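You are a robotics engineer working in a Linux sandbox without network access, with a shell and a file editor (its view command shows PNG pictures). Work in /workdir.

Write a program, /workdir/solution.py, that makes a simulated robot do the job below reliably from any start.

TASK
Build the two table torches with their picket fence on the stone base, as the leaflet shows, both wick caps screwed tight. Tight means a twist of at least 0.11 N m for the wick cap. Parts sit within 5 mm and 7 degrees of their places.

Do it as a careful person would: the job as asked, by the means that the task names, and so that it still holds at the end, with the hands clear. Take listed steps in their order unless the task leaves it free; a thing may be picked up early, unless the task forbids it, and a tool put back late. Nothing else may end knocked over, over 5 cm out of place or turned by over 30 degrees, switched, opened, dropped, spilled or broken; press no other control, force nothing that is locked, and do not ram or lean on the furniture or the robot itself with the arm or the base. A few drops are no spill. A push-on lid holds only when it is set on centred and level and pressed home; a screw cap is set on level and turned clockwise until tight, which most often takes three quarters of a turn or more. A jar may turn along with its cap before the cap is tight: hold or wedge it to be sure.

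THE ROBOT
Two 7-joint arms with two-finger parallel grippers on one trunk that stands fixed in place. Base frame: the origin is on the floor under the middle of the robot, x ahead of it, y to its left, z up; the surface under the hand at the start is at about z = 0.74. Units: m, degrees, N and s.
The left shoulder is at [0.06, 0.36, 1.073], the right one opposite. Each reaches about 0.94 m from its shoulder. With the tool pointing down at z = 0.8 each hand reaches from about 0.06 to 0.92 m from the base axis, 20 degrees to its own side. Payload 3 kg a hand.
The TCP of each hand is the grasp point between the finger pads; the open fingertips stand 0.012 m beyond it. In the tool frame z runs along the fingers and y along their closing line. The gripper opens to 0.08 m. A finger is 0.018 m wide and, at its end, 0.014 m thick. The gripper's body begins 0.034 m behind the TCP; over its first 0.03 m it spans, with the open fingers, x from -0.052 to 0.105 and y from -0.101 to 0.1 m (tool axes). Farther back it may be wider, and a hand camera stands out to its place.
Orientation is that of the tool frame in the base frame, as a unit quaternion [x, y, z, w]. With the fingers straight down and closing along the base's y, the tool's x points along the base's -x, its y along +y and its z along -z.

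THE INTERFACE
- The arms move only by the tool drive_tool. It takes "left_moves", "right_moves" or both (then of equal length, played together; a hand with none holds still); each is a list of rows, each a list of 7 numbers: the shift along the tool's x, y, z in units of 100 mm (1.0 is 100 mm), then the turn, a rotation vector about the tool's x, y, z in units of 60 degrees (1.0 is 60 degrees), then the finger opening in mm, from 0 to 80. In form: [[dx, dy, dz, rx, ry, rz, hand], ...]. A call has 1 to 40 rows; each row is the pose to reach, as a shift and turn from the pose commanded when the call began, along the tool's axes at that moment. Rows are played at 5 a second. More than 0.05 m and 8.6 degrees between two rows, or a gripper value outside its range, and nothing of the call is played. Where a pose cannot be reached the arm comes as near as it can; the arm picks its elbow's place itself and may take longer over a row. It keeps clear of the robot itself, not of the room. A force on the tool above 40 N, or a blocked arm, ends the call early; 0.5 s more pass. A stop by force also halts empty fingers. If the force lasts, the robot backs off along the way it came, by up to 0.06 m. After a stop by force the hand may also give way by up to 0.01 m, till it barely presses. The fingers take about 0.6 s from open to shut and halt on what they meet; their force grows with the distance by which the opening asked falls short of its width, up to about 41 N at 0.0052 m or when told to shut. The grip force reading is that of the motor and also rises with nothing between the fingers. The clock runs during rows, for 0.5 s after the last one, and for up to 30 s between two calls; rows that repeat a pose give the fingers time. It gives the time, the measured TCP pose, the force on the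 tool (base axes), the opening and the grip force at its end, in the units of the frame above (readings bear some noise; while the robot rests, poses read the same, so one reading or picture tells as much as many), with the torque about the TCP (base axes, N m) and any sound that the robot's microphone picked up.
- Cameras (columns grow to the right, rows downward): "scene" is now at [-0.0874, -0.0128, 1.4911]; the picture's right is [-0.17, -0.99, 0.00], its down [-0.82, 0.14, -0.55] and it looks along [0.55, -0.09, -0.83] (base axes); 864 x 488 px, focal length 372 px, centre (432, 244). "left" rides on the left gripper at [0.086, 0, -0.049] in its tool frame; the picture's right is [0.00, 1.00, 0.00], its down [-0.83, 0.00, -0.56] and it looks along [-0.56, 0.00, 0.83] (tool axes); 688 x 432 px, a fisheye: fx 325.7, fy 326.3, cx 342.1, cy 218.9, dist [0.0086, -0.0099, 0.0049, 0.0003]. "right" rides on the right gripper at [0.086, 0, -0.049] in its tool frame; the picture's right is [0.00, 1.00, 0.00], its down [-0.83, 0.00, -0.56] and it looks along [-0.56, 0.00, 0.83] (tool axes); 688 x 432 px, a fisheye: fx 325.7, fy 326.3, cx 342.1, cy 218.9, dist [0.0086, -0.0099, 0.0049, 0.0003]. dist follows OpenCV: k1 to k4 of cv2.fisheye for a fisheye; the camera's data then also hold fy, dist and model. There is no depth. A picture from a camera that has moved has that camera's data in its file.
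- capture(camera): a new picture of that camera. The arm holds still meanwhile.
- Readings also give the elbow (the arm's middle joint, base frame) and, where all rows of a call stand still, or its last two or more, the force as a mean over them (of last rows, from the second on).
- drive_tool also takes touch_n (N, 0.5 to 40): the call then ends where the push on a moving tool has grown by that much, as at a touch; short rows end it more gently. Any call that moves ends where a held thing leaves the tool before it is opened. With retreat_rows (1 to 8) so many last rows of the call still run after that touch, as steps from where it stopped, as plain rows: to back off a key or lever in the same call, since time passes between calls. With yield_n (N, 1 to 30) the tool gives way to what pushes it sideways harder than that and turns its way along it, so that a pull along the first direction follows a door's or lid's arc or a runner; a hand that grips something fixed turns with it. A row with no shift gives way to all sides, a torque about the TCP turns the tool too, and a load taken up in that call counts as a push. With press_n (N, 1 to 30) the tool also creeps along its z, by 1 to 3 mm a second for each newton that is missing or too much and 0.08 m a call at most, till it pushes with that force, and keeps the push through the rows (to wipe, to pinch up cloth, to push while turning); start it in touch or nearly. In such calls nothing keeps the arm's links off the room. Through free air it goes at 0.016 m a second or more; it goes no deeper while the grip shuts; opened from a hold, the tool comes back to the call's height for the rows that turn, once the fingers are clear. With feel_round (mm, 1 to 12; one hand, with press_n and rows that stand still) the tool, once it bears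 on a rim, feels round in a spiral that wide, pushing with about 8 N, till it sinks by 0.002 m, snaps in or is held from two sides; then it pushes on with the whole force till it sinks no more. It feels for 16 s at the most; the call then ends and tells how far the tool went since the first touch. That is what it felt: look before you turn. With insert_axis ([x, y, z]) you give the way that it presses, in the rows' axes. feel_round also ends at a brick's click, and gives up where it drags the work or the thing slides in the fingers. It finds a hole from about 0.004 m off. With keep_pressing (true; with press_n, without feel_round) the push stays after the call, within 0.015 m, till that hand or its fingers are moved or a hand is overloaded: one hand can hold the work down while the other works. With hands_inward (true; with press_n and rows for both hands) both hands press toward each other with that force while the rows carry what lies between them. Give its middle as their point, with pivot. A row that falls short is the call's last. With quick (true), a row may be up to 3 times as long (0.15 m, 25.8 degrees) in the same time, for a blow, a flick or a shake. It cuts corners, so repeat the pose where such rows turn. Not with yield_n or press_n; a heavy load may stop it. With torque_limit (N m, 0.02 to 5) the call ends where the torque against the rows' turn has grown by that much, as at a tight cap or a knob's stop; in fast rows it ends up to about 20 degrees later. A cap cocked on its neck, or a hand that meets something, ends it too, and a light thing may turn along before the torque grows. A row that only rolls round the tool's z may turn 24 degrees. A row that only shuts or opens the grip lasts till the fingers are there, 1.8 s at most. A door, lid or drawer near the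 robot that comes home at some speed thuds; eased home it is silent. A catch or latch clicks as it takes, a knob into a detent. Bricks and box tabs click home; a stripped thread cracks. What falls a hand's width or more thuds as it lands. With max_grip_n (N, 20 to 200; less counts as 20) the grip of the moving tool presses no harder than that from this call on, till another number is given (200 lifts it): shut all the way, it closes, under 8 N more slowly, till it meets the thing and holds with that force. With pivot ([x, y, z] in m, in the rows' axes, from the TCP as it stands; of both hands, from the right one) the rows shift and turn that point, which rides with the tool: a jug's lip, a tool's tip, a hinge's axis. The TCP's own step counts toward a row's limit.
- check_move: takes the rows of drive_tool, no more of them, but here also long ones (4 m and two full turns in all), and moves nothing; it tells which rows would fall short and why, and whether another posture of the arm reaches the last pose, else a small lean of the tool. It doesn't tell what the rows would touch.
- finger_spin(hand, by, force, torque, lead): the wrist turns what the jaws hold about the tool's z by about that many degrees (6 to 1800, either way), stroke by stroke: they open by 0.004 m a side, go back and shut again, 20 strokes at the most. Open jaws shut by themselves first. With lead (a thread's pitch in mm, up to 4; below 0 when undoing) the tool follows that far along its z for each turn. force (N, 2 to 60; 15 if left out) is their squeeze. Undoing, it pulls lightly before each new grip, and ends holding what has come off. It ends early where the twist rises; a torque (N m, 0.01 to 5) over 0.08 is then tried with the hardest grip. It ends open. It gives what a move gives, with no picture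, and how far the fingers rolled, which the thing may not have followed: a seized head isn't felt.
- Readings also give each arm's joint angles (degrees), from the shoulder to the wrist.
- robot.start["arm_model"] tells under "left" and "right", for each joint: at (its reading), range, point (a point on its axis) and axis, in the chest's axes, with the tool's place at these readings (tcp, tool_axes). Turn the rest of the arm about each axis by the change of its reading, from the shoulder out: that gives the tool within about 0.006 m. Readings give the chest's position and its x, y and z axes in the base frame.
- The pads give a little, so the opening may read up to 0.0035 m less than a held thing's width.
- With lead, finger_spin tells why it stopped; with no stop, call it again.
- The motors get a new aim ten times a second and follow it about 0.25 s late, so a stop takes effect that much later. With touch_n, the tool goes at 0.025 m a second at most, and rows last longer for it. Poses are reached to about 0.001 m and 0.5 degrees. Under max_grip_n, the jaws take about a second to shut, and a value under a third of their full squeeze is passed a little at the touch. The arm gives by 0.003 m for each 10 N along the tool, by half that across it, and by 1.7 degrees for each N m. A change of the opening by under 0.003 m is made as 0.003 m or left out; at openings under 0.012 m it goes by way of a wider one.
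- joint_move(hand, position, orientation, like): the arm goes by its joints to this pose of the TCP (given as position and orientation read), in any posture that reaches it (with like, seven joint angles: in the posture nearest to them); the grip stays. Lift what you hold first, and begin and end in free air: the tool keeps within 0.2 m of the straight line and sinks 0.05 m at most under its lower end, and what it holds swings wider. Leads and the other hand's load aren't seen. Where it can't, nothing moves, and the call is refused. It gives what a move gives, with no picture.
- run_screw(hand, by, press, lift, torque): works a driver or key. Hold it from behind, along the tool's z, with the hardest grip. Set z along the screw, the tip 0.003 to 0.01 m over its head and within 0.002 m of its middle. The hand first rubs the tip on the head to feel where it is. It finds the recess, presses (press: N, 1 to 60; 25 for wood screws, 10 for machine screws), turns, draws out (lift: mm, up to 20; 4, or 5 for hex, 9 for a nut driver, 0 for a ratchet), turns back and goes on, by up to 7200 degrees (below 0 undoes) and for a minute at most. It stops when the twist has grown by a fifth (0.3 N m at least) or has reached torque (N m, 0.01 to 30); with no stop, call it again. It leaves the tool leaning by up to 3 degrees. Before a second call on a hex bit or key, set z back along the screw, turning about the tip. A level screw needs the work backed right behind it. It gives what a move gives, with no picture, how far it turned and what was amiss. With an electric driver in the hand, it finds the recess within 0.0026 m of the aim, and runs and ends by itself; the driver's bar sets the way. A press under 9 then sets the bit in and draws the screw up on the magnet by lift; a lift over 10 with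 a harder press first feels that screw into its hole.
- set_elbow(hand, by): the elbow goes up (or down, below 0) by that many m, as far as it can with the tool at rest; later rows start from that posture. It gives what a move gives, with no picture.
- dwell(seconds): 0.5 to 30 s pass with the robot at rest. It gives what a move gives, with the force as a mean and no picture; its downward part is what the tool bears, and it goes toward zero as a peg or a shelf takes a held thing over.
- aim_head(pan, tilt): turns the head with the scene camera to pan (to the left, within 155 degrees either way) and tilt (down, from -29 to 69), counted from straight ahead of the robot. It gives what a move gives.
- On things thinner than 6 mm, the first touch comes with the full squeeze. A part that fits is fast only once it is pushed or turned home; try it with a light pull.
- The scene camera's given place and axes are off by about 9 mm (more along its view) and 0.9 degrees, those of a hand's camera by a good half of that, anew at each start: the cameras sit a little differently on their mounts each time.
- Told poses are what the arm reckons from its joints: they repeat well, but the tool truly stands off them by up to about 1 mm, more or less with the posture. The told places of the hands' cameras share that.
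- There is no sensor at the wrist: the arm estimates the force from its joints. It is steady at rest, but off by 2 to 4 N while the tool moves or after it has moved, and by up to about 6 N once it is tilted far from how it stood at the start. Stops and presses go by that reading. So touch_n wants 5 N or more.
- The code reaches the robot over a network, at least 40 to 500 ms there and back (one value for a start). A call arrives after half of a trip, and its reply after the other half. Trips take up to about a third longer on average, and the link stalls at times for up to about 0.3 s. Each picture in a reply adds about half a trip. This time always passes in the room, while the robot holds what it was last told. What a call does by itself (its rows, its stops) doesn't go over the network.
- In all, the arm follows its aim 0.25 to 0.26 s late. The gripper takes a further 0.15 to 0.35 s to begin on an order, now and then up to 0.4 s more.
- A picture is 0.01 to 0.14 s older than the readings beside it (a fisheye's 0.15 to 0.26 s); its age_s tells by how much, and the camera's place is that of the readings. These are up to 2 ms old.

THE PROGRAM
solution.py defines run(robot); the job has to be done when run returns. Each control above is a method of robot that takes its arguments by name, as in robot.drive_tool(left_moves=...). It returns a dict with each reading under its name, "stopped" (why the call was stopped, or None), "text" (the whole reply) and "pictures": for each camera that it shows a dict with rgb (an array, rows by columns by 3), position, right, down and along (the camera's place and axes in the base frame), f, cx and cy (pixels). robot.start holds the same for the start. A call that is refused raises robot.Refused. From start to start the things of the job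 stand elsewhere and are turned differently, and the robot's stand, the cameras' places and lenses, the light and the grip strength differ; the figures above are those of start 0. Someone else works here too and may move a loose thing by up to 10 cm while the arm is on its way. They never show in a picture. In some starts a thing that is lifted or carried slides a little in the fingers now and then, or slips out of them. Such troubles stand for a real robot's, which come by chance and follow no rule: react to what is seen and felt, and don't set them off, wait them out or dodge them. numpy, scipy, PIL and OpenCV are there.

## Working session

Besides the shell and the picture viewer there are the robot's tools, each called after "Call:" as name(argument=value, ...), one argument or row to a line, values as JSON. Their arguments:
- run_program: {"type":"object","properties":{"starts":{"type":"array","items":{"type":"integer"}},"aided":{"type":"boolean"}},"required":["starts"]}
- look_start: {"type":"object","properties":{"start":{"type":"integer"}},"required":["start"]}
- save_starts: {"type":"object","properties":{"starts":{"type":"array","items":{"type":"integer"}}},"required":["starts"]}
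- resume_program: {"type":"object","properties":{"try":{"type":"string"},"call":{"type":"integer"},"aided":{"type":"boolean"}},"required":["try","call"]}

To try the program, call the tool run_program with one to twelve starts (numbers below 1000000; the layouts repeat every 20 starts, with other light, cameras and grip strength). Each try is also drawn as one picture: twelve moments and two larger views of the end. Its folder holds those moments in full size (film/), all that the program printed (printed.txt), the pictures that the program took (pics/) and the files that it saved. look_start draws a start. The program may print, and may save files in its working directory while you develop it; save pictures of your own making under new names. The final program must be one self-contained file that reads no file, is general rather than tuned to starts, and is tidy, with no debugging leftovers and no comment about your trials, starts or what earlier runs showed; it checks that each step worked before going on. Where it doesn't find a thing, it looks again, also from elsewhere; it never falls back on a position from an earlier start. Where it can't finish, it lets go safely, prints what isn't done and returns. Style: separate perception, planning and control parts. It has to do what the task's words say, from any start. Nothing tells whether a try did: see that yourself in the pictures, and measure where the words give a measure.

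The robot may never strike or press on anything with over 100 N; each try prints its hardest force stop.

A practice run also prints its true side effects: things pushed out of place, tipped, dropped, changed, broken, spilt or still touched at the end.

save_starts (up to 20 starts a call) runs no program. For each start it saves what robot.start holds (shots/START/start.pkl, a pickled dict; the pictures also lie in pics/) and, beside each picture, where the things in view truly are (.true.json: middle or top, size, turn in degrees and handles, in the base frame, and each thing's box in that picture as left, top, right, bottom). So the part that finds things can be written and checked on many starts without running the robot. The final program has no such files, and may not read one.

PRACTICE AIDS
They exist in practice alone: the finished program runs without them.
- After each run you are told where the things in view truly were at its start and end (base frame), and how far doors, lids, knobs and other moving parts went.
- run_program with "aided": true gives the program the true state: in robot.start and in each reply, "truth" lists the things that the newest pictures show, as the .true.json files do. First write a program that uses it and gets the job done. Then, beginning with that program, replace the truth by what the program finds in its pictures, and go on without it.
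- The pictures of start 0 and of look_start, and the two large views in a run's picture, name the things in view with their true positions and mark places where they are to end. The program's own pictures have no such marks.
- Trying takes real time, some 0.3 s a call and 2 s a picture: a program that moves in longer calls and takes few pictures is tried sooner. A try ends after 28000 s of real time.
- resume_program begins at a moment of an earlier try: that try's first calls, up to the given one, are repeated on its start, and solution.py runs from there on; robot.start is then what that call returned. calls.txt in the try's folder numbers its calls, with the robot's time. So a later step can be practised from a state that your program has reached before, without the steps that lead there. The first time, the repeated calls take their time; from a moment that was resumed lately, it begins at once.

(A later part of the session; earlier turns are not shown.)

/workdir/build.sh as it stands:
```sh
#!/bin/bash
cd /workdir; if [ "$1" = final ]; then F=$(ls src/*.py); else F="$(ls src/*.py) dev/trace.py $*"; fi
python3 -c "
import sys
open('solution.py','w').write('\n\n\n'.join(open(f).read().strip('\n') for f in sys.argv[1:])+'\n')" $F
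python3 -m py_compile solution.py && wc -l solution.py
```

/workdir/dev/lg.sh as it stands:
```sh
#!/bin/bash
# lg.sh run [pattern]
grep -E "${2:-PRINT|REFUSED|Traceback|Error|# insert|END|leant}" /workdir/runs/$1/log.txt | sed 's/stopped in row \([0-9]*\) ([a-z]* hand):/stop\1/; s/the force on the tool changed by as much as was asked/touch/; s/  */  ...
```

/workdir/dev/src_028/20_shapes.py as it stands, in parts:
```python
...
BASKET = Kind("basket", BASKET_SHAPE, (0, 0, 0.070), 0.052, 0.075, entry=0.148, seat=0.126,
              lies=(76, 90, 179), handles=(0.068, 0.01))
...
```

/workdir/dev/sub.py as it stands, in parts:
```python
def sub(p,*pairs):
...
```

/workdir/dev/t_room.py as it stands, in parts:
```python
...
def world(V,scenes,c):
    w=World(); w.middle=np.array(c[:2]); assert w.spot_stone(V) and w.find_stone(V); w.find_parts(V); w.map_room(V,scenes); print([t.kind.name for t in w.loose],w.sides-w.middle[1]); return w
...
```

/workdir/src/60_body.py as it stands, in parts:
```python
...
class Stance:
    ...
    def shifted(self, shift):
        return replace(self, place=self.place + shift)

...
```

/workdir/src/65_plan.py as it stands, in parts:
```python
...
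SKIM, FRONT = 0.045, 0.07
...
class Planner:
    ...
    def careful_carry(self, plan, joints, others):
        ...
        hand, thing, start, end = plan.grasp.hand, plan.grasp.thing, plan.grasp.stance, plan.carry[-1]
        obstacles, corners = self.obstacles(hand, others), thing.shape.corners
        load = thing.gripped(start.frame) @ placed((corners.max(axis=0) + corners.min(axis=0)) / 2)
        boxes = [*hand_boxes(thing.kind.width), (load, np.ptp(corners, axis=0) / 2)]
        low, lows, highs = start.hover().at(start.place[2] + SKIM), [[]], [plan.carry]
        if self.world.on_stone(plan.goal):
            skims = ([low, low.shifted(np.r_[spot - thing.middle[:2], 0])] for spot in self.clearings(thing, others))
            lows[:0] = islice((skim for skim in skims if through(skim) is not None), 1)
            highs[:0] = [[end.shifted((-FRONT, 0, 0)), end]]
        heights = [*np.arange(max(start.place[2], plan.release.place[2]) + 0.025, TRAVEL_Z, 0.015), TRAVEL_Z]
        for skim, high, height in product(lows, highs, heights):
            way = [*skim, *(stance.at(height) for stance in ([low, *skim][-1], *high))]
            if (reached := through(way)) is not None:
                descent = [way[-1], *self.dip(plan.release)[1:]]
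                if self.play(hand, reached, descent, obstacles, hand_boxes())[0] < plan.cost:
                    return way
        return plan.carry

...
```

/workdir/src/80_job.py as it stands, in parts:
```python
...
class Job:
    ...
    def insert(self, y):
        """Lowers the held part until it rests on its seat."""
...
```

```bash
cd /workdir; for f in runs/02[1-8]*/log.txt; do awk -v f=$f '/# way_to_seat|# ready/{k=$0} /DROP at|left the tool/&&!/PRINT/{ if (k ~ /fence/) {p=1; print f, $0}} /# find_parts/&&p{print "    ", $0; p=0}' $f; done | cut -c1-230
```

```text
runs/023_start301/log.txt [141 294] DROP at [ 320.5   40.9 1005.1]
     [166 336] # find_parts ['fence -15,1', 'basket -3,40', 'basket -14,26', 'canister -3,-18', 'canister -14,-21', 'cap 6,-25', 'cap -11,-15'] cpu 5.3
runs/025_start416/log.txt [76 180] DROP at [510.4  28.4 981.6]
     [102 230] # find_parts ['basket -8,27', 'basket -15,17', 'canister -12,-40', 'canister 0,-21', 'cap 3,-32', 'cap -15,-28', 'fence lean 0 hd 1 z 36 -4,0'] cpu 24.8
runs/026_start519/log.txt [78 161]   l drive p=[530.6  46.5 975.4] yaw -91.3 pit -0.2 w=0.0 F=[-1.4, 1.6, 0.5] j=[4, 11, 30, 121, -7, 50, -52] heard: thud stopped in row 5 (left hand): the held thing left the tool
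     [106 204] # find_parts ['fence -8,3', 'basket 1,40', 'basket -9,26', 'canister 10,-21', 'canister -8,-19', 'cap -3,-43', 'cap -5,-32'] cpu 5.1
```

```bash
cd /workdir/dev; python3 - <<'EOF'
from sub import sub
sub('src/65_plan.py',
("""            highs[:0] = [[end.shifted((-FRONT, 0, 0)), end]]
""","""            if BASKET in dict(self.world.built.keys()):
                highs.insert(0, [end.shifted((-FRONT, 0, 0)), end])
"""))
EOF
(TELE=.15 timeout 300 python3 -u fake.py .1 6 8 > fa.txt 2>&1 &); TELE=.15 timeout 300 python3 -u fake.py .1 16 17 > fb.txt 2>&1; sleep 15; cut -c1-170 fa.txt fb.txt; cd ..; ./build.sh
```

```text
layout 6
   DROP basket l90 [-1. 43.  3.]
Trying to fit the right basket: the held thing left the tool.
   ready basket [-1. 43.] l90 -> [-5. 41.] l90 cost 1.1
   ready basket [-6. 41.] l90 -> [-5. 41.] l0 cost 1.0
   TELE basket [-12.  47.]
Trying to fit the right basket: the basket is no longer where it was.
   ready basket [-12.  47.] l90 -> [-6. 41.] l0 cost 0.7
   DROP basket l0 [-12.  45.   4.]
Trying to fit the right basket: the held thing left the tool.
   TELE canister [ -9. -26.]
Trying to fit the right canister: the canister is no longer where it was.
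   TELE cap [-17. -33.]
Trying to fit the right cap: the cap is no longer where it was.
  -> DONE 319 calls 50s
layout 8
   TELE fence [-11.  -7.]
Trying to fit the picket fence: the fence is no longer where it was.
   TELE fence [-11.  -1.]
Trying to fit the picket fence: the fence is no longer where it was.
   TELE basket [ 3. 22.]
Trying to fit the left basket: the basket is no longer where it was.
   TELE basket [ 3. 43.]
Trying to fit the right basket: the basket is no longer where it was.
   TELE basket [ 2. 38.]
Trying to fit the right basket: the basket is no longer where it was.
   IK FAIL right [-17. -30.  13.] [-41. -26.  69. 166.  48.  34.  88.]
   IK FAIL right [-17. -30.  12.] [-41. -26.  69. 166.  48.  34.  88.]
   IK FAIL right [-17. -30.  12.] [-41. -26.  69. 166.  48.  34.  88.]
   IK FAIL right [-17. -30.  12.] [-41. -26.  69. 166.  48.  34.  88.]
   IK FAIL right [-17. -30.  11.] [-41. -26.  69. 166.  48.  34.  88.]
   IK FAIL right [-17. -30.  11.] [-41. -26.  69. 166.  48.  34.  88.]
   IK FAIL right [-17. -30.  10.] [-41. -26.  69. 166.  48.  34.  88.]
   IK FAIL right [-17. -30.  10.] [-41. -26.  69. 166.  48.  34.  88.]
   IK FAIL right [-17. -30.   9.] [-41. -26.  69. 166.  48.  34.  88.]
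   IK FAIL right [-17. -30.   9.] [-41. -26.  69. 166.  48.  34.  88.]
   IK FAIL right [-17. -30.   8.] [-41. -26.  69. 166.  48.  34.  88.]
   IK FAIL right [-17. -30.   8.] [-41. -26.  69. 166.  48.  34.  88.]
   IK FAIL right [-17. -30.   7.] [-41. -26.  69. 166.  48.  34.  88.]
   IK FAIL right [-17. -30.   7.] [-41. -26.  69. 166.  48.  34.  88.]
   IK FAIL right [-17. -30.   6.] [-41. -26.  69. 166.  48.  34.  88.]
   IK FAIL right [-17. -30.   6.] [-41. -26.  69. 166.  48.  34.  88.]
   IK FAIL right [-17. -30.   5.] [-41. -26.  69. 166.  48.  34.  88.]
   IK FAIL right [-17. -30.   5.] [-41. -26.  69. 166.  48.  34.  88.]
   IK FAIL right [-17. -30.   5.] [-41. -26.  69. 166.  48.  34.  88.]
Trying to fit the left canister: the right arm fell short.
   TELE canister [  2. -18.]
Trying to fit the right canister: the canister is no longer where it was.
   DROP canister l90 [  2. -20.   2.]
Trying to fit the right canister: the held thing left the tool.
   ready canister [  2. -20.] l90 -> [  2. -41.] l5 cost 1.6
   swing home
   swing home
   swing home
  -> DONE 365 calls 50s
layout 16
   DROP cane l90 [5. 1. 5.]
Trying to fit the right cane: the held thing left the tool.
   ready cane [5. 1.] l90 -> [-5. 41.] l0 cost 4.2
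   DROP basket l179 [-4. 37.  4.]
Trying to fit the right basket: the held thing left the tool.
   ready basket [-4. 37.] l179 -> [-12.  35.] l89 cost 2.9
   DROP basket l0 [-13.  41.   4.]
Trying to fit the right basket: the held thing left the tool.
   DROP cap l123 [ -0. -21.   1.]
Trying to fit the left cap: the held thing left the tool.
   ready cap [ -0. -21.] l123 -> [ -8. -24.] l123 cost 0.9
  -> DONE 327 calls 78s
layout 17
   swing home
   swing home
   swing home
   TELE basket [13. 20.]
Trying to fit the left basket: the basket is no longer where it was.
   DROP basket l90 [-5. 50.  3.]
Trying to fit the right basket: the held thing left the tool.
   ready basket [-5. 50.] l90 -> [-12.  33.] l0 cost 2.4
   DROP basket l0 [-14.  32.   4.]
Trying to fit the right basket: the held thing left the tool.
   HIT left -3 [-12.  33.   9.] pitch -78 ['work', 'clear_hands', 'set_fingers', 'move', 'drive']
   TELE canister [  5. -23.]
Trying to fit the left canister: the canister is no longer where it was.
   DROP cap l0 [-7. -5.  2.]
Trying to fit the right cap: the held thing left the tool.
   ready cap [-7. -5.] l0 -> [  2. -28.] l0 cost 5.1
  -> DONE 325 calls 88s
2108 solution.py
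```

Call:
run_program(
  starts=[700,702,705,706,708,710,711,716,717,718,719,704],
)

```text
start 700: the program ran to its end; ended at 999 s after 364 calls; force stops 0; side effects: none; picture: runs/029_start700/film.png
truly, at the start (base frame, m): small picket fence middle [0.316, 0.067, 0.779], turned -76.0 degrees; bamboo cane middle [0.398, 0.288, 0.816], turned -88.0 degrees; torch basket middle [0.321, 0.275, 0.784], turned -9.0 degrees; torch canister middle [0.552, -0.244, 0.773], turned -41.0 degrees; bamboo cane middle [0.401, 0.224, 0.816], turned -88.0 degrees; torch basket middle [0.541, 0.221, 0.784], turned 168.0 degrees; torch canister middle [0.376, -0.29, 0.773], turned 103.0 degrees; wick cap middle [0.359, -0.41, 0.756], turned 6.0 degrees; wick cap middle [0.492, -0.394, 0.756], turned 177.0 degrees; leaflet middle [0.729, -0.26, 0.873], turned -87.0 degrees; pink rugby ball middle [0.6, 0.36, 0.796], turned -87.0 degrees; torch base stone middle [0.45, -0.02, 0.758], turned -90.0 degrees; cane holder middle [0.399, 0.256, 0.755], turned -88.0 degrees
truly, at the end (base frame, m): small picket fence middle [0.448, -0.021, 0.815], turned -90.0 degrees; bamboo cane middle [0.45, -0.091, 0.818], turned -79.0 degrees; torch basket middle [0.45, -0.091, 0.91], turned -25.0 degrees; torch canister middle [0.451, 0.05, 0.944], turned -41.0 degrees; bamboo cane middle [0.451, 0.05, 0.818], turned -32.0 degrees; torch basket middle [0.451, 0.049, 0.91], turned 122.0 degrees; torch canister middle [0.451, -0.091, 0.944], turned -136.0 degrees; wick cap middle [0.451, -0.091, 0.983], turned 5.0 degrees; wick cap middle [0.45, 0.05, 0.983], turned 163.0 degrees; pink rugby ball middle [0.6, 0.36, 0.796], turned -87.0 degrees; cane holder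 middle [0.399, 0.256, 0.755], turned -88.0 degrees; leaflet middle [0.729, -0.26, 0.873], turned -87.0 degrees
Trying to fit the right cane: stopped in row 6 (left hand): the held thing left the tool; the commanded pose is now the measured one.
Trying to fit the left cap: the cap is no longer where it was.
Both torches are built and their caps are tight.

start 702: the program ran to its end; ended at 804 s after 330 calls; force stops 0; side effects: none; picture: runs/029_start702/film.png
truly, at the start (base frame, m): small picket fence middle [0.499, 0.037, 0.779], turned -86.0 degrees; bamboo cane middle [0.576, 0.343, 0.816], turned -75.0 degrees; torch basket middle [0.467, 0.247, 0.784], turned -113.0 degrees; torch canister middle [0.54, -0.204, 0.773], turned -143.0 degrees; bamboo cane middle [0.592, 0.281, 0.816], turned -75.0 degrees; torch basket middle [0.498, 0.47, 0.784], turned 70.0 degrees; torch canister middle [0.534, -0.311, 0.773], turned -3.0 degrees; wick cap middle [0.696, -0.211, 0.756], turned 167.0 degrees; wick cap middle [0.614, -0.194, 0.756], turned -146.0 degrees; cane holder middle [0.584, 0.312, 0.755], turned -75.0 degrees; torch base stone middle [0.6, 0.03, 0.758], turned -90.0 degrees; pink rugby ball middle [0.75, 0.41, 0.796], turned -87.0 degrees; leaflet middle [0.911, -0.264, 0.873], turned -104.0 degrees
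truly, at the end (base frame, m): small picket fence middle [0.598, 0.03, 0.815], turned -90.0 degrees; bamboo cane middle [0.6, -0.04, 0.818], turned -78.0 degrees; torch basket middle [0.6, 0.1, 0.91], turned -113.0 degrees; torch canister middle [0.6, -0.041, 0.944], turned -139.0 degrees; bamboo cane middle [0.6, 0.1, 0.818], turned -12.0 degrees; torch basket middle [0.6, -0.04, 0.91], turned 71.0 degrees; torch canister middle [0.6, 0.099, 0.944], turned -48.0 degrees; wick cap middle [0.6, 0.099, 0.983], turned 170.0 degrees; wick cap middle [0.6, -0.041, 0.983], turned 154.0 degrees; cane holder middle [0.584, 0.312, 0.755], turned -75.0 degrees; pink rugby ball middle [0.75, 0.41, 0.796], turned -87.0 degrees; leaflet middle [0.911, -0.264, 0.873], turned -104.0 degrees
Trying to fit the picket fence: the fence is no longer where it was.
Both torches are built and their caps are tight.

start 705: the program ran to its end; ended at 931 s after 402 calls; force stops 0; side effects: none; picture: runs/029_start705/film.png
truly, at the start (base frame, m): small picket fence middle [0.317, -0.017, 0.779], turned -84.0 degrees; bamboo cane middle [0.57, 0.193, 0.816], turned -76.0 degrees; torch basket middle [0.469, 0.385, 0.784], turned 37.0 degrees; torch canister middle [0.449, -0.251, 0.773], turned -29.0 degrees; bamboo cane middle [0.586, 0.131, 0.816], turned -76.0 degrees; torch basket middle [0.398, 0.228, 0.784], turned -69.0 degrees; torch canister middle [0.521, -0.294, 0.773], turned -91.0 degrees; wick cap middle [0.545, -0.16, 0.756], turned 35.0 degrees; wick cap middle [0.385, -0.326, 0.756], turned -141.0 degrees; leaflet middle [0.74, -0.314, 0.873], turned -85.0 degrees; pink rugby ball middle [0.6, 0.36, 0.796], turned -87.0 degrees;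 cane holder middle [0.578, 0.162, 0.755], turned -76.0 degrees; torch base stone middle [0.45, -0.02, 0.758], turned -90.0 degrees
truly, at the end (base frame, m): small picket fence middle [0.448, -0.019, 0.815], turned -90.0 degrees; bamboo cane middle [0.45, -0.09, 0.818], turned -92.0 degrees; torch basket middle [0.451, 0.049, 0.91], turned 34.0 degrees; torch canister middle [0.449, -0.089, 0.944], turned -28.0 degrees; bamboo cane middle [0.45, 0.05, 0.818], turned -135.0 degrees; torch basket middle [0.45, -0.09, 0.91], turned -53.0 degrees; torch canister middle [0.451, 0.049, 0.944], turned -92.0 degrees; wick cap middle [0.449, -0.089, 0.983], turned 35.0 degrees; wick cap middle [0.451, 0.049, 0.983], turned -141.0 degrees; pink rugby ball middle [0.6, 0.36, 0.796], turned -87.0 degrees; leaflet middle [0.74, -0.314, 0.873], turned -85.0 degrees; cane holder middle [0.577, 0.161, 0.755], turned -75.0 degrees
Trying to fit the right cane: the cane does not go onto its seat.
Both torches are built and their caps are tight.

start 706: the program ran to its end; ended at 1192 s after 468 calls; force stops 0; side effects: tt basket0 on the floor; picture: runs/029_start706/film.png
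truly, at the start (base frame, m): small picket fence middle [0.48, -0.018, 0.779], turned -84.0 degrees; bamboo cane middle [0.603, 0.275, 0.816], turned -82.0 degrees; torch basket middle [0.468, 0.227, 0.784], turned 69.0 degrees; torch canister middle [0.549, -0.22, 0.773], turned 161.0 degrees; bamboo cane middle [0.611, 0.212, 0.816], turned -82.0 degrees; torch basket middle [0.552, 0.419, 0.784], turned -70.0 degrees; torch canister middle [0.444, -0.253, 0.773], turned -42.0 degrees; wick cap middle [0.628, -0.235, 0.756], turned 158.0 degrees; wick cap middle [0.512, -0.309, 0.756], turned 49.0 degrees; cane holder middle [0.607, 0.244, 0.755], turned -82.0 degrees; leaflet middle [0.838, -0.267, 0.873], turned -79.0 degrees; torch base stone middle [0.6, 0.03, 0.758], turned -90.0 degrees; pink rugby ball middle [0.75, 0.41, 0.796], turned -87.0 degrees
truly, at the end (base frame, m): small picket fence middle [0.598, 0.029, 0.815], turned -90.0 degrees; bamboo cane middle [0.6, -0.041, 0.818], turned -81.0 degrees; torch canister middle [0.549, -0.22, 0.773], turned 161.0 degrees; bamboo cane middle [0.6, 0.1, 0.818], turned -23.0 degrees; torch basket middle [0.601, 0.099, 0.91], turned -71.0 degrees; torch canister middle [0.444, -0.253, 0.773], turned -42.0 degrees; wick cap middle [0.628, -0.235, 0.756], turned 158.0 degrees; wick cap middle [0.512, -0.309, 0.756], turned 49.0 degrees; pink rugby ball middle [0.75, 0.41, 0.796], turned -87.0 degrees; cane holder middle [0.607, 0.244, 0.755], turned -82.0 degrees; leaflet middle [0.838, -0.267, 0.873], turned -79.0 degrees
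Trying to fit the left basket: stopped in row 13 (left hand): the held thing left the tool; the commanded pose is now the measured one.
Trying to fit the right basket: no basket is to be seen.
Trying to fit the right basket: no basket is to be seen.
Trying to fit the right basket: no basket is to be seen.
Trying to fit the right basket: no basket is to be seen.
Trying to fit the right basket: no basket is to be seen.
Trying to fit the right basket: no basket is to be seen.
Trying to fit the right basket: no basket is to be seen.
Trying to fit the right basket: no basket is to be seen.
Not done: fit the right basket, fit the left canister, fit the right canister, fit the left cap, tighten the left cap, fit the right cap, tighten the right cap.

start 708: the program ran to its end; ended at 766 s after 299 calls; force stops 0; side effects: none; picture: runs/029_start708/film.png
truly, at the start (base frame, m): small picket fence middle [0.409, -0.089, 0.779], turned -97.0 degrees; bamboo cane middle [0.441, 0.238, 0.816], turned -106.0 degrees; torch basket middle [0.531, 0.289, 0.784], turned 57.0 degrees; torch canister middle [0.376, -0.273, 0.773], turned -90.0 degrees; bamboo cane middle [0.423, 0.176, 0.816], turned -106.0 degrees; torch basket middle [0.533, 0.435, 0.784], turned 36.0 degrees; torch canister middle [0.585, -0.232, 0.773], turned 48.0 degrees; wick cap middle [0.463, -0.233, 0.756], turned 180.0 degrees; wick cap middle [0.503, -0.289, 0.756], turned 65.0 degrees; pink rugby ball middle [0.7, 0.41, 0.796], turned -87.0 degrees; cane holder middle [0.432, 0.207, 0.755], turned -106.0 degrees; torch base stone middle [0.55, 0.03, 0.758], turned -90.0 degrees; leaflet middle [0.803, -0.182, 0.873], turned -98.0 degrees
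truly, at the end (base frame, m): small picket fence middle [0.548, 0.03, 0.815], turned -90.0 degrees; bamboo cane middle [0.551, 0.1, 0.818], turned -146.0 degrees; torch basket middle [0.551, 0.099, 0.91], turned 57.0 degrees; torch canister middle [0.55, 0.099, 0.944], turned -14.0 degrees; bamboo cane middle [0.55, -0.04, 0.818], turned -102.0 degrees; torch basket middle [0.55, -0.04, 0.91], turned 35.0 degrees; torch canister middle [0.548, -0.04, 0.944], turned 45.0 degrees; wick cap middle [0.55, 0.099, 0.983], turned -165.0 degrees; wick cap middle [0.548, -0.04, 0.983], turned 48.0 degrees; pink rugby ball middle [0.7, 0.41, 0.796], turned -87.0 degrees; cane holder middle [0.432, 0.207, 0.755], turned -106.0 degrees; leaflet middle [0.803, -0.182, 0.873], turned -98.0 degrees
Both torches are built and their caps are tight.

start 710: the program ran to its end; ended at 762 s after 299 calls; force stops 0; side effects: none; picture: runs/029_start710/film.png
truly, at the start (base frame, m): small picket fence middle [0.365, 0.051, 0.779], turned -83.0 degrees; bamboo cane middle [0.436, 0.358, 0.816], turned -83.0 degrees; torch basket middle [0.486, 0.212, 0.784], turned 98.0 degrees; torch canister middle [0.492, -0.368, 0.773], turned 122.0 degrees; bamboo cane middle [0.444, 0.294, 0.816], turned -83.0 degrees; torch basket middle [0.351, 0.243, 0.784], turned -12.0 degrees; torch canister middle [0.571, -0.171, 0.773], turned -79.0 degrees; wick cap middle [0.472, -0.141, 0.756], turned 149.0 degrees; wick cap middle [0.426, -0.286, 0.756], turned -84.0 degrees; leaflet middle [0.776, -0.177, 0.873], turned -92.0 degrees; pink rugby ball middle [0.65, 0.41, 0.796], turned -87.0 degrees; cane holder middle [0.44, 0.326, 0.755], turned -83.0 degrees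; torch base stone middle [0.5, 0.03, 0.758], turned -90.0 degrees
truly, at the end (base frame, m): small picket fence middle [0.498, 0.031, 0.815], turned -90.0 degrees; bamboo cane middle [0.501, -0.04, 0.818], turned -80.0 degrees; torch basket middle [0.5, 0.1, 0.91], turned 141.0 degrees; torch canister middle [0.499, 0.101, 0.944], turned 3.0 degrees; bamboo cane middle [0.5, 0.1, 0.818], turned -37.0 degrees; torch basket middle [0.501, -0.04, 0.91], turned -102.0 degrees; torch canister middle [0.5, -0.039, 0.944], turned -79.0 degrees; wick cap middle [0.499, 0.101, 0.983], turned 83.0 degrees; wick cap middle [0.5, -0.039, 0.983], turned -83.0 degrees; pink rugby ball middle [0.65, 0.41, 0.796], turned -87.0 degrees; cane holder middle [0.44, 0.326, 0.755], turned -83.0 degrees; leaflet middle [0.776, -0.177, 0.873], turned -92.0 degrees
Both torches are built and their caps are tight.

start 711: the program ran to its end; ended at 801 s after 300 calls; force stops 0; side effects: none; picture: runs/029_start711/film.png
truly, at the start (base frame, m): small picket fence middle [0.417, -0.028, 0.779], turned -88.0 degrees; bamboo cane middle [0.657, 0.147, 0.816], turned -75.0 degrees; torch basket middle [0.401, 0.199, 0.784], turned -95.0 degrees; torch canister middle [0.488, -0.251, 0.773], turned -94.0 degrees; bamboo cane middle [0.674, 0.085, 0.816], turned -75.0 degrees; torch basket middle [0.516, 0.312, 0.784], turned 50.0 degrees; torch canister middle [0.558, -0.283, 0.773], turned -138.0 degrees; wick cap middle [0.588, -0.196, 0.756], turned -179.0 degrees; wick cap middle [0.426, -0.168, 0.756], turned 64.0 degrees; cane holder middle [0.666, 0.116, 0.755], turned -75.0 degrees; pink rugby ball middle [0.7, 0.36, 0.796], turned -87.0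 degrees; torch base stone middle [0.55, -0.02, 0.758], turned -90.0 degrees; leaflet middle [0.823, -0.203, 0.873], turned -89.0 degrees
truly, at the end (base frame, m): small picket fence middle [0.548, -0.02, 0.815], turned -90.0 degrees; bamboo cane middle [0.55, -0.09, 0.818], turned -104.0 degrees; torch basket middle [0.55, 0.051, 0.91], turned -96.0 degrees; torch canister middle [0.55, -0.09, 0.944], turned -99.0 degrees; bamboo cane middle [0.55, 0.05, 0.818], turned -135.0 degrees; torch basket middle [0.55, -0.089, 0.91], turned 49.0 degrees; torch canister middle [0.55, 0.052, 0.944], turned -137.0 degrees; wick cap middle [0.55, 0.052, 0.983], turned 103.0 degrees; wick cap middle [0.55, -0.09, 0.983], turned 65.0 degrees; pink rugby ball middle [0.7, 0.36, 0.796], turned -87.0 degrees; leaflet middle [0.823, -0.203, 0.873], turned -89.0 degrees; cane holder middle [0.666, 0.116, 0.755], turned -75.0 degrees
Both torches are built and their caps are tight.

start 716: the program ran to its end; ended at 916 s after 328 calls; force stops 0; side effects: none; picture: runs/029_start716/film.png
truly, at the start (base frame, m): small picket fence middle [0.476, -0.005, 0.779], turned -96.0 degrees; bamboo cane middle [0.617, 0.33, 0.816], turned -96.0 degrees; torch basket middle [0.522, 0.303, 0.784], turned 71.0 degrees; torch canister middle [0.601, -0.178, 0.773], turned -14.0 degrees; bamboo cane middle [0.611, 0.266, 0.816], turned -96.0 degrees; torch basket middle [0.45, 0.197, 0.784], turned -171.0 degrees; torch canister middle [0.479, -0.373, 0.773], turned -39.0 degrees; wick cap middle [0.452, -0.252, 0.756], turned -137.0 degrees; wick cap middle [0.628, -0.288, 0.756], turned -146.0 degrees; cane holder middle [0.614, 0.298, 0.755], turned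 -96.0 degrees; torch base stone middle [0.6, 0.03, 0.758], turned -90.0 degrees; pink rugby ball middle [0.75, 0.41, 0.796], turned -87.0 degrees; leaflet middle [0.913, -0.233, 0.873], turned -76.0 degrees
truly, at the end (base frame, m): small picket fence middle [0.598, 0.03, 0.815], turned -90.0 degrees; bamboo cane middle [0.601, 0.1, 0.818], turned -157.0 degrees; torch basket middle [0.601, -0.04, 0.91], turned 72.0 degrees; torch canister middle [0.6, -0.04, 0.944], turned -59.0 degrees; bamboo cane middle [0.6, -0.04, 0.818], turned -99.0 degrees; torch basket middle [0.601, 0.1, 0.91], turned -171.0 degrees; torch canister middle [0.6, 0.1, 0.944], turned 171.0 degrees; wick cap middle [0.6, 0.1, 0.983], turned -137.0 degrees; wick cap middle [0.6, -0.04, 0.983], turned -143.0 degrees; cane holder middle [0.614, 0.298, 0.755], turned -96.0 degrees; pink rugby ball middle [0.75, 0.41, 0.796], turned -87.0 degrees; leaflet middle [0.913, -0.233, 0.873], turned -76.0 degrees
Trying to fit the left cap: the cap is no longer where it was.
Both torches are built and their caps are tight.

start 717: the program ran to its end; ended at 865 s after 334 calls; force stops 0; side effects: none; picture: runs/029_start717/film.png
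truly, at the start (base frame, m): small picket fence middle [0.381, -0.097, 0.779], turned 79.0 degrees; bamboo cane middle [0.485, 0.357, 0.816], turned -89.0 degrees; torch basket middle [0.66, 0.175, 0.784], turned -58.0 degrees; torch canister middle [0.571, -0.279, 0.773], turned -95.0 degrees; bamboo cane middle [0.487, 0.293, 0.816], turned -89.0 degrees; torch basket middle [0.393, 0.315, 0.784], turned 150.0 degrees; torch canister middle [0.437, -0.358, 0.773], turned 116.0 degrees; wick cap middle [0.539, -0.138, 0.756], turned -28.0 degrees; wick cap middle [0.508, -0.257, 0.756], turned 24.0 degrees; leaflet middle [0.738, -0.231, 0.873], turned -84.0 degrees; torch base stone middle [0.5, 0.03, 0.758], turned -90.0 degrees; cane holder middle [0.486, 0.325, 0.755], turned -89.0 degrees; pink rugby ball middle [0.65, 0.41, 0.796], turned -87.0 degrees
truly, at the end (base frame, m): small picket fence middle [0.498, 0.031, 0.815], turned -90.0 degrees; bamboo cane middle [0.5, -0.04, 0.818], turned -89.0 degrees; torch basket middle [0.5, 0.1, 0.91], turned -119.0 degrees; torch canister middle [0.499, 0.1, 0.944], turned -126.0 degrees; bamboo cane middle [0.5, 0.1, 0.818], turned -30.0 degrees; torch basket middle [0.501, -0.04, 0.91], turned 135.0 degrees; torch canister middle [0.5, -0.04, 0.944], turned 26.0 degrees; wick cap middle [0.499, 0.1, 0.983], turned -156.0 degrees; wick cap middle [0.5, -0.04, 0.983], turned 17.0 degrees; pink rugby ball middle [0.65, 0.41, 0.796], turned -87.0 degrees; cane holder middle [0.486, 0.325, 0.755], turned -89.0 degrees; leaflet middle [0.738, -0.231, 0.873], turned -84.0 degrees
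Trying to fit the left basket: the basket is no longer where it was.
Both torches are built and their caps are tight.

start 718: the program ran to its end; ended at 997 s after 403 calls; force stops 0; side effects: none; picture: runs/029_start718/film.png
truly, at the start (base frame, m): small picket fence middle [0.637, -0.007, 0.779], turned -99.0 degrees; bamboo cane middle [0.76, 0.267, 0.816], turned -76.0 degrees; torch basket middle [0.624, 0.199, 0.784], turned 130.0 degrees; torch canister middle [0.73, -0.271, 0.773], turned 24.0 degrees; bamboo cane middle [0.775, 0.205, 0.816], turned -76.0 degrees; torch basket middle [0.632, 0.297, 0.784], turned 2.0 degrees; torch canister middle [0.596, -0.256, 0.773], turned -98.0 degrees; wick cap middle [0.723, -0.199, 0.756], turned 39.0 degrees; wick cap middle [0.642, -0.181, 0.756], turned 178.0 degrees; cane holder middle [0.768, 0.236, 0.755], turned -76.0 degrees; pink rugby ball middle [0.9, 0.36, 0.796], turned -87.0 degrees; torch base stone middle [0.75, -0.02, 0.758], turned -90.0 degrees
truly, at the end (base frame, m): small picket fence middle [0.748, -0.02, 0.815], turned -90.0 degrees; bamboo cane middle [0.75, -0.091, 0.818], turned -78.0 degrees; torch basket middle [0.751, -0.091, 0.91], turned 82.0 degrees; torch canister middle [0.752, -0.091, 0.944], turned 53.0 degrees; bamboo cane middle [0.75, 0.05, 0.818], turned -51.0 degrees; torch basket middle [0.751, 0.051, 0.91], turned 17.0 degrees; torch canister middle [0.751, 0.051, 0.944], turned -98.0 degrees; wick cap middle [0.751, 0.051, 0.983], turned -28.0 degrees; wick cap middle [0.752, -0.091, 0.983], turned -95.0 degrees; cane holder middle [0.768, 0.236, 0.755], turned -77.0 degrees
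Trying to fit the left basket: stopped in row 10 (left hand): the held thing left the tool; the commanded pose is now the measured one.
Trying to fit the right cap: stopped in row 10 (right hand): the held thing left the tool; the commanded pose is now the measured one.
Both torches are built and their caps are tight.

start 719: the program ran to its end; ended at 797 s after 301 calls; force stops 0; side effects: none; picture: runs/029_start719/film.png
truly, at the start (base frame, m): small picket fence middle [0.449, 0.081, 0.779], turned -94.0 degrees; bamboo cane middle [0.623, 0.286, 0.816], turned -91.0 degrees; torch basket middle [0.614, 0.426, 0.784], turned 43.0 degrees; torch canister middle [0.521, -0.164, 0.773], turned 164.0 degrees; bamboo cane middle [0.622, 0.222, 0.816], turned -91.0 degrees; torch basket middle [0.505, 0.293, 0.784], turned -12.0 degrees; torch canister middle [0.695, -0.179, 0.773], turned -136.0 degrees; wick cap middle [0.548, -0.295, 0.756], turned 36.0 degrees; wick cap middle [0.568, -0.4, 0.756], turned -153.0 degrees; cane holder middle [0.622, 0.254, 0.755], turned -91.0 degrees; pink rugby ball middle [0.749, 0.412, 0.796], turned -88.0 degrees; torch base stone middle [0.6, 0.03, 0.758], turned -90.0 degrees; leaflet middle [0.913, -0.204, 0.873], turned -75.0 degrees
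truly, at the end (base frame, m): small picket fence middle [0.598, 0.03, 0.815], turned -90.0 degrees; bamboo cane middle [0.6, -0.04, 0.818], turned -92.0 degrees; torch basket middle [0.601, 0.1, 0.91], turned 42.0 degrees; torch canister middle [0.599, -0.04, 0.944], turned 163.0 degrees; bamboo cane middle [0.601, 0.1, 0.818], turned -137.0 degrees; torch basket middle [0.6, -0.04, 0.91], turned 19.0 degrees; torch canister middle [0.6, 0.1, 0.944], turned -136.0 degrees; wick cap middle [0.6, 0.1, 0.983], turned -10.0 degrees; wick cap middle [0.599, -0.04, 0.983], turned -48.0 degrees; pink rugby ball middle [0.749, 0.412, 0.796], turned -88.0 degrees; cane holder middle [0.622, 0.254, 0.755], turned -91.0 degrees
Both torches are built and their caps are tight.

start 704: the program ran to its end; ended at 894 s after 313 calls; force stops 0; side effects: none; picture: runs/029_start704/film.png
truly, at the start (base frame, m): small picket fence middle [0.471, -0.098, 0.779], turned 100.0 degrees; bamboo cane middle [0.593, 0.265, 0.816], turned -89.0 degrees; torch basket middle [0.496, 0.202, 0.784], turned -146.0 degrees; torch canister middle [0.768, 0.098, 0.773], turned 66.0 degrees; bamboo cane middle [0.595, 0.201, 0.816], turned -89.0 degrees; torch basket middle [0.552, 0.392, 0.784], turned -140.0 degrees; torch canister middle [0.674, -0.215, 0.773], turned -16.0 degrees; wick cap middle [0.486, -0.314, 0.756], turned -171.0 degrees; wick cap middle [0.465, -0.248, 0.756], turned -85.0 degrees; cane holder middle [0.594, 0.233, 0.755], turned -89.0 degrees; torch base stone middle [0.6, 0.03, 0.758], turned -90.0 degrees; leaflet middle [0.935, -0.205, 0.873], turned -84.0 degrees
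truly, at the end (base frame, m): small picket fence middle [0.598, 0.031, 0.815], turned -90.0 degrees; bamboo cane middle [0.6, -0.04, 0.818], turned -89.0 degrees; torch basket middle [0.6, 0.101, 0.91], turned -146.0 degrees; torch canister middle [0.6, 0.1, 0.944], turned 22.0 degrees; bamboo cane middle [0.6, 0.1, 0.818], turned -12.0 degrees; torch basket middle [0.601, -0.04, 0.91], turned -140.0 degrees; torch canister middle [0.6, -0.039, 0.944], turned -16.0 degrees; wick cap middle [0.599, 0.1, 0.983], turned 130.0 degrees; wick cap middle [0.6, -0.039, 0.983], turned -85.0 degrees; pink rugby ball middle [0.75, 0.41, 0.796], turned -87.0 degrees; cane holder middle [0.594, 0.233, 0.755], turned -89.0 degrees
Both torches are built and their caps are tight.
```

```bash
cd /workdir/dev; ./lg.sh 029_start706 'PRINT|# shove|# ready|# way_to_seat|# find_parts|# careful|left the tool' 200 | head -14; echo; ./lg.sh 029_start718 'PRINT|# shove|# ready|# find_parts|# careful|left the tool' 200 | head -40; echo; ./lg.sh 029_start705 'PRINT|# shove|# ready|# way_to_seat|# find_parts|# careful|# insert' 200 | head -14
```

```text
[29 40] # find_parts ['cane 0,24', 'cane 1,18', 'fence -12,-5', 'basket -5,39', 'basket -13,20', 'canister -5,-25', 'canister -16,-28', 'cap 3,-27', 'cap -9,-34'] cpu 6.6
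[29 40] # way_to_seat l cane at [ 1. 18.] l0 y-60 p0 sk0 o44 -> [-0. 7.] l0 y0 p0 z0.870 cost 0.64 via 00 cpu 3.0
[34 72] # careful_carry 1,18,19 -0,7,19 cpu 0.1
[50 99] # way_to_seat l cane at [ 0. 25.] l0 y0 p0 sk0 o44 -> [ 0. -7.] l0 y0 p0 z0.870 cost 0.36 via 00 cpu 0.6
[55 108] # careful_carry 0,25,29 0,-7,29 cpu 0.2
[70 138] # way_to_seat l fence at [-12. -5.] l0 y-84 p0 sk0 o30 -> [0. 0.] l0 y-90 p0 z0.846 cost 2.59 via 00 cpu 0.2
[75 148] # careful_carry -14,-5,24 -2,0,24 cpu 0.1
[90 179] # way_to_seat l basket at [-13. 20.] l0 y0 p0 sk0 o75 -> [0. 7.] l0 y0 p0 z0.936 cost 0.39 via 00 cpu 2.6
[95 191] # careful_carry -13,20,24 0,7,24 cpu 0.0
[97 196] l drive p=[469.2 227.9 976.1] yaw -0.1 pit 0.2 w=41.9 F=[1.4, -1.7, -0.2] j=[-17, -15, 35, 148, 12, 45, 9] heard: thud stop13 the held thing left the tool
[97 196] PRINT Trying to fit the left basket: stop13 the held thing left the tool; the commanded pose is now the measured one.
[123 232] # find_parts ['basket -5,39', 'canister -16,-28', 'canister -5,-25', 'cap 3,-26', 'cap -9,-34'] cpu 28.7
[143 292] # find_parts ['basket -5,39', 'canister -16,-28', 'canister -5,-25', 'cap 3,-26', 'cap -9,-34'] cpu 32.9
[143 292] # way_to_seat l basket at [-5. 39.] l0 y0 p0 sk0 o75 -> [0. 7.] l0 y0 p0 z0.936 cost 0.34 via 00 cpu 0.3

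[29 38] # find_parts ['cane 3,23', 'cane 1,29', 'fence -11,1', 'basket -13,22', 'canister -2,-25', 'canister -15,-23', 'cap -3,-18', 'cap -11,-16', 'basket -12,32'] cpu 25.3
[34 78] # careful_carry 3,23,19 -0,7,19 cpu 0.0
[55 113] # careful_carry -1,29,29 0,-7,29 cpu 0.2
[76 154] # careful_carry -13,2,24 -2,-0,24 cpu 0.2
[96 196] # careful_carry -13,22,24 0,7,24 cpu 0.2
[98 200] l drive p=[624.6 198.8 951.1] yaw 44.9 pit 0.2 w=42.6 F=[0.3, -0.1, 1.6] j=[-12, 17, 29, 118, -11, 48, 68] stop10 the held thing left the tool
[98 200] PRINT Trying to fit the left basket: stop10 the held thing left the tool; the commanded pose is now the measured one.
[125 238] # find_parts ['basket -12,32', 'canister -2,-25', 'canister -15,-24', 'cap -3,-18', 'cap -11,-16', 'basket lean 76 hd -136 z 1 -9,29'] cpu 17.7
[125 238] # ready ('basket', None) cpu 4.9
[130 275] # careful_carry -12,32,24 -0,7,24 cpu 0.5
[146 302] # ready ('basket', 'l basket at [-9. 29.] l76 y-150 p0 sk15 o73 -> [-9. 40.] l0 y-135 p-76 z0.808 cost 1.54 via 00') cpu 2.4
[152 318] # careful_carry -7,30,9 -9,40,9 cpu 0.0
[167 351] # careful_carry -11,40,12 -5,41,12 -5,41,31 -7,-7,31 0,-7,31 cpu 0.2
[187 393] # careful_carry -15,-23,10 -5,-34,10 -5,-34,30 -7,7,30 -0,7,30 cpu 0.1
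[207 433] # careful_carry -2,-25,10 0,-34,10 0,-34,30 -7,-7,30 0,-7,30 cpu 0.1
[228 476] # careful_carry -3,-18,6 0,-23,6 0,-23,28 -7,7,28 -0,7,28 cpu 0.0
[295 666] # careful_carry -11,-16,6 -1,-25,6 -1,-25,28 -7,-7,28 0,-7,28 cpu 0.0
[298 672] r drive p=[ 741. -267.1 899.6] yaw -0.5 pit 0.2 w=24.0 F=[-0.3, -0.8, -0.7] j=[-12, 38, 24, 94, -18, 53, 19] stop10 the held thing left the tool
[298 672] PRINT Trying to fit the right cap: stop10 the held thing left the tool; the commanded pose is now the measured one.
[325 709] # find_parts ['cap lean 123 hd -71 z 0 4,-25'] cpu 13.9
[325 709] # ready ('cap', 'r cap at [ 4. -25.] l123 y-70 p0 sk0 o46 -> [ 4. -26.] l123 y-25 p0 z0.758 cost 0.75 via 00') cpu 7.8
[330 748] # careful_carry 5,-26,4 5,-27,4 cpu 0.0
[345 781] # careful_carry 1,-25,28 0,-7,28 cpu 0.1
[403 997] PRINT Both torches are built and their caps are tight.

[29 42] # find_parts ['cane 14,15', 'cane 12,21', 'fence -13,0', 'basket -5,25', 'basket 2,41', 'canister 7,-27', 'canister -0,-23', 'cap 10,-14', 'cap -6,-31'] cpu 6.7
[29 42] # way_to_seat r cane at [14. 15.] l0 y60 p24 sk0 o44 -> [-0. 7.] l0 y0 p24 z0.870 cost 2.28 via 00 cpu 2.3
[34 77] # careful_carry 12,13,19 -0,7,19 cpu 0.1
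[52 106] # insert ('cane', 'foot-seat 1.5') cpu 0.5
[60 117] # way_to_seat l cane at [12. 21.] l0 y15 p24 sk0 o44 -> [ 0. -7.] l0 y0 p24 z0.870 cost 1.75 via 00 cpu 0.6
[65 128] # careful_carry 10,21,19 0,-7,19 cpu 0.1
[116 199] PRINT Trying to fit the right cane: the cane does not go onto its seat.
[146 249] # find_parts ['cane 12,21', 'fence -13,0', 'basket -5,25', 'basket 2,41', 'canister 7,-27', 'canister -0,-23', 'cap 10,-14', 'cap -6,-31'] cpu 4.8
[146 249] # way_to_seat l cane at [12. 21.] l0 y15 p24 sk0 o44 -> [ 0. -7.] l0 y0 p24 z0.870 cost 1.72 via 00 cpu 0.5
[151 271] # careful_carry 10,21,18 0,-7,18 cpu 0.1
[169 300] # insert ('cane', 'foot-seat 0.4') cpu 0.4
[175 310] # way_to_seat r fence at [-13. 0.] l0 y96 p0 sk0 o30 -> [0. 0.] l0 y90 p0 z0.846 cost 2.47 via 00 cpu 0.1
[180 322] # careful_carry -15,0,25 -2,-0,25 cpu 0.1
[190 344] # insert ('fence', 'foot-seat 0.1') cpu 0.4
```

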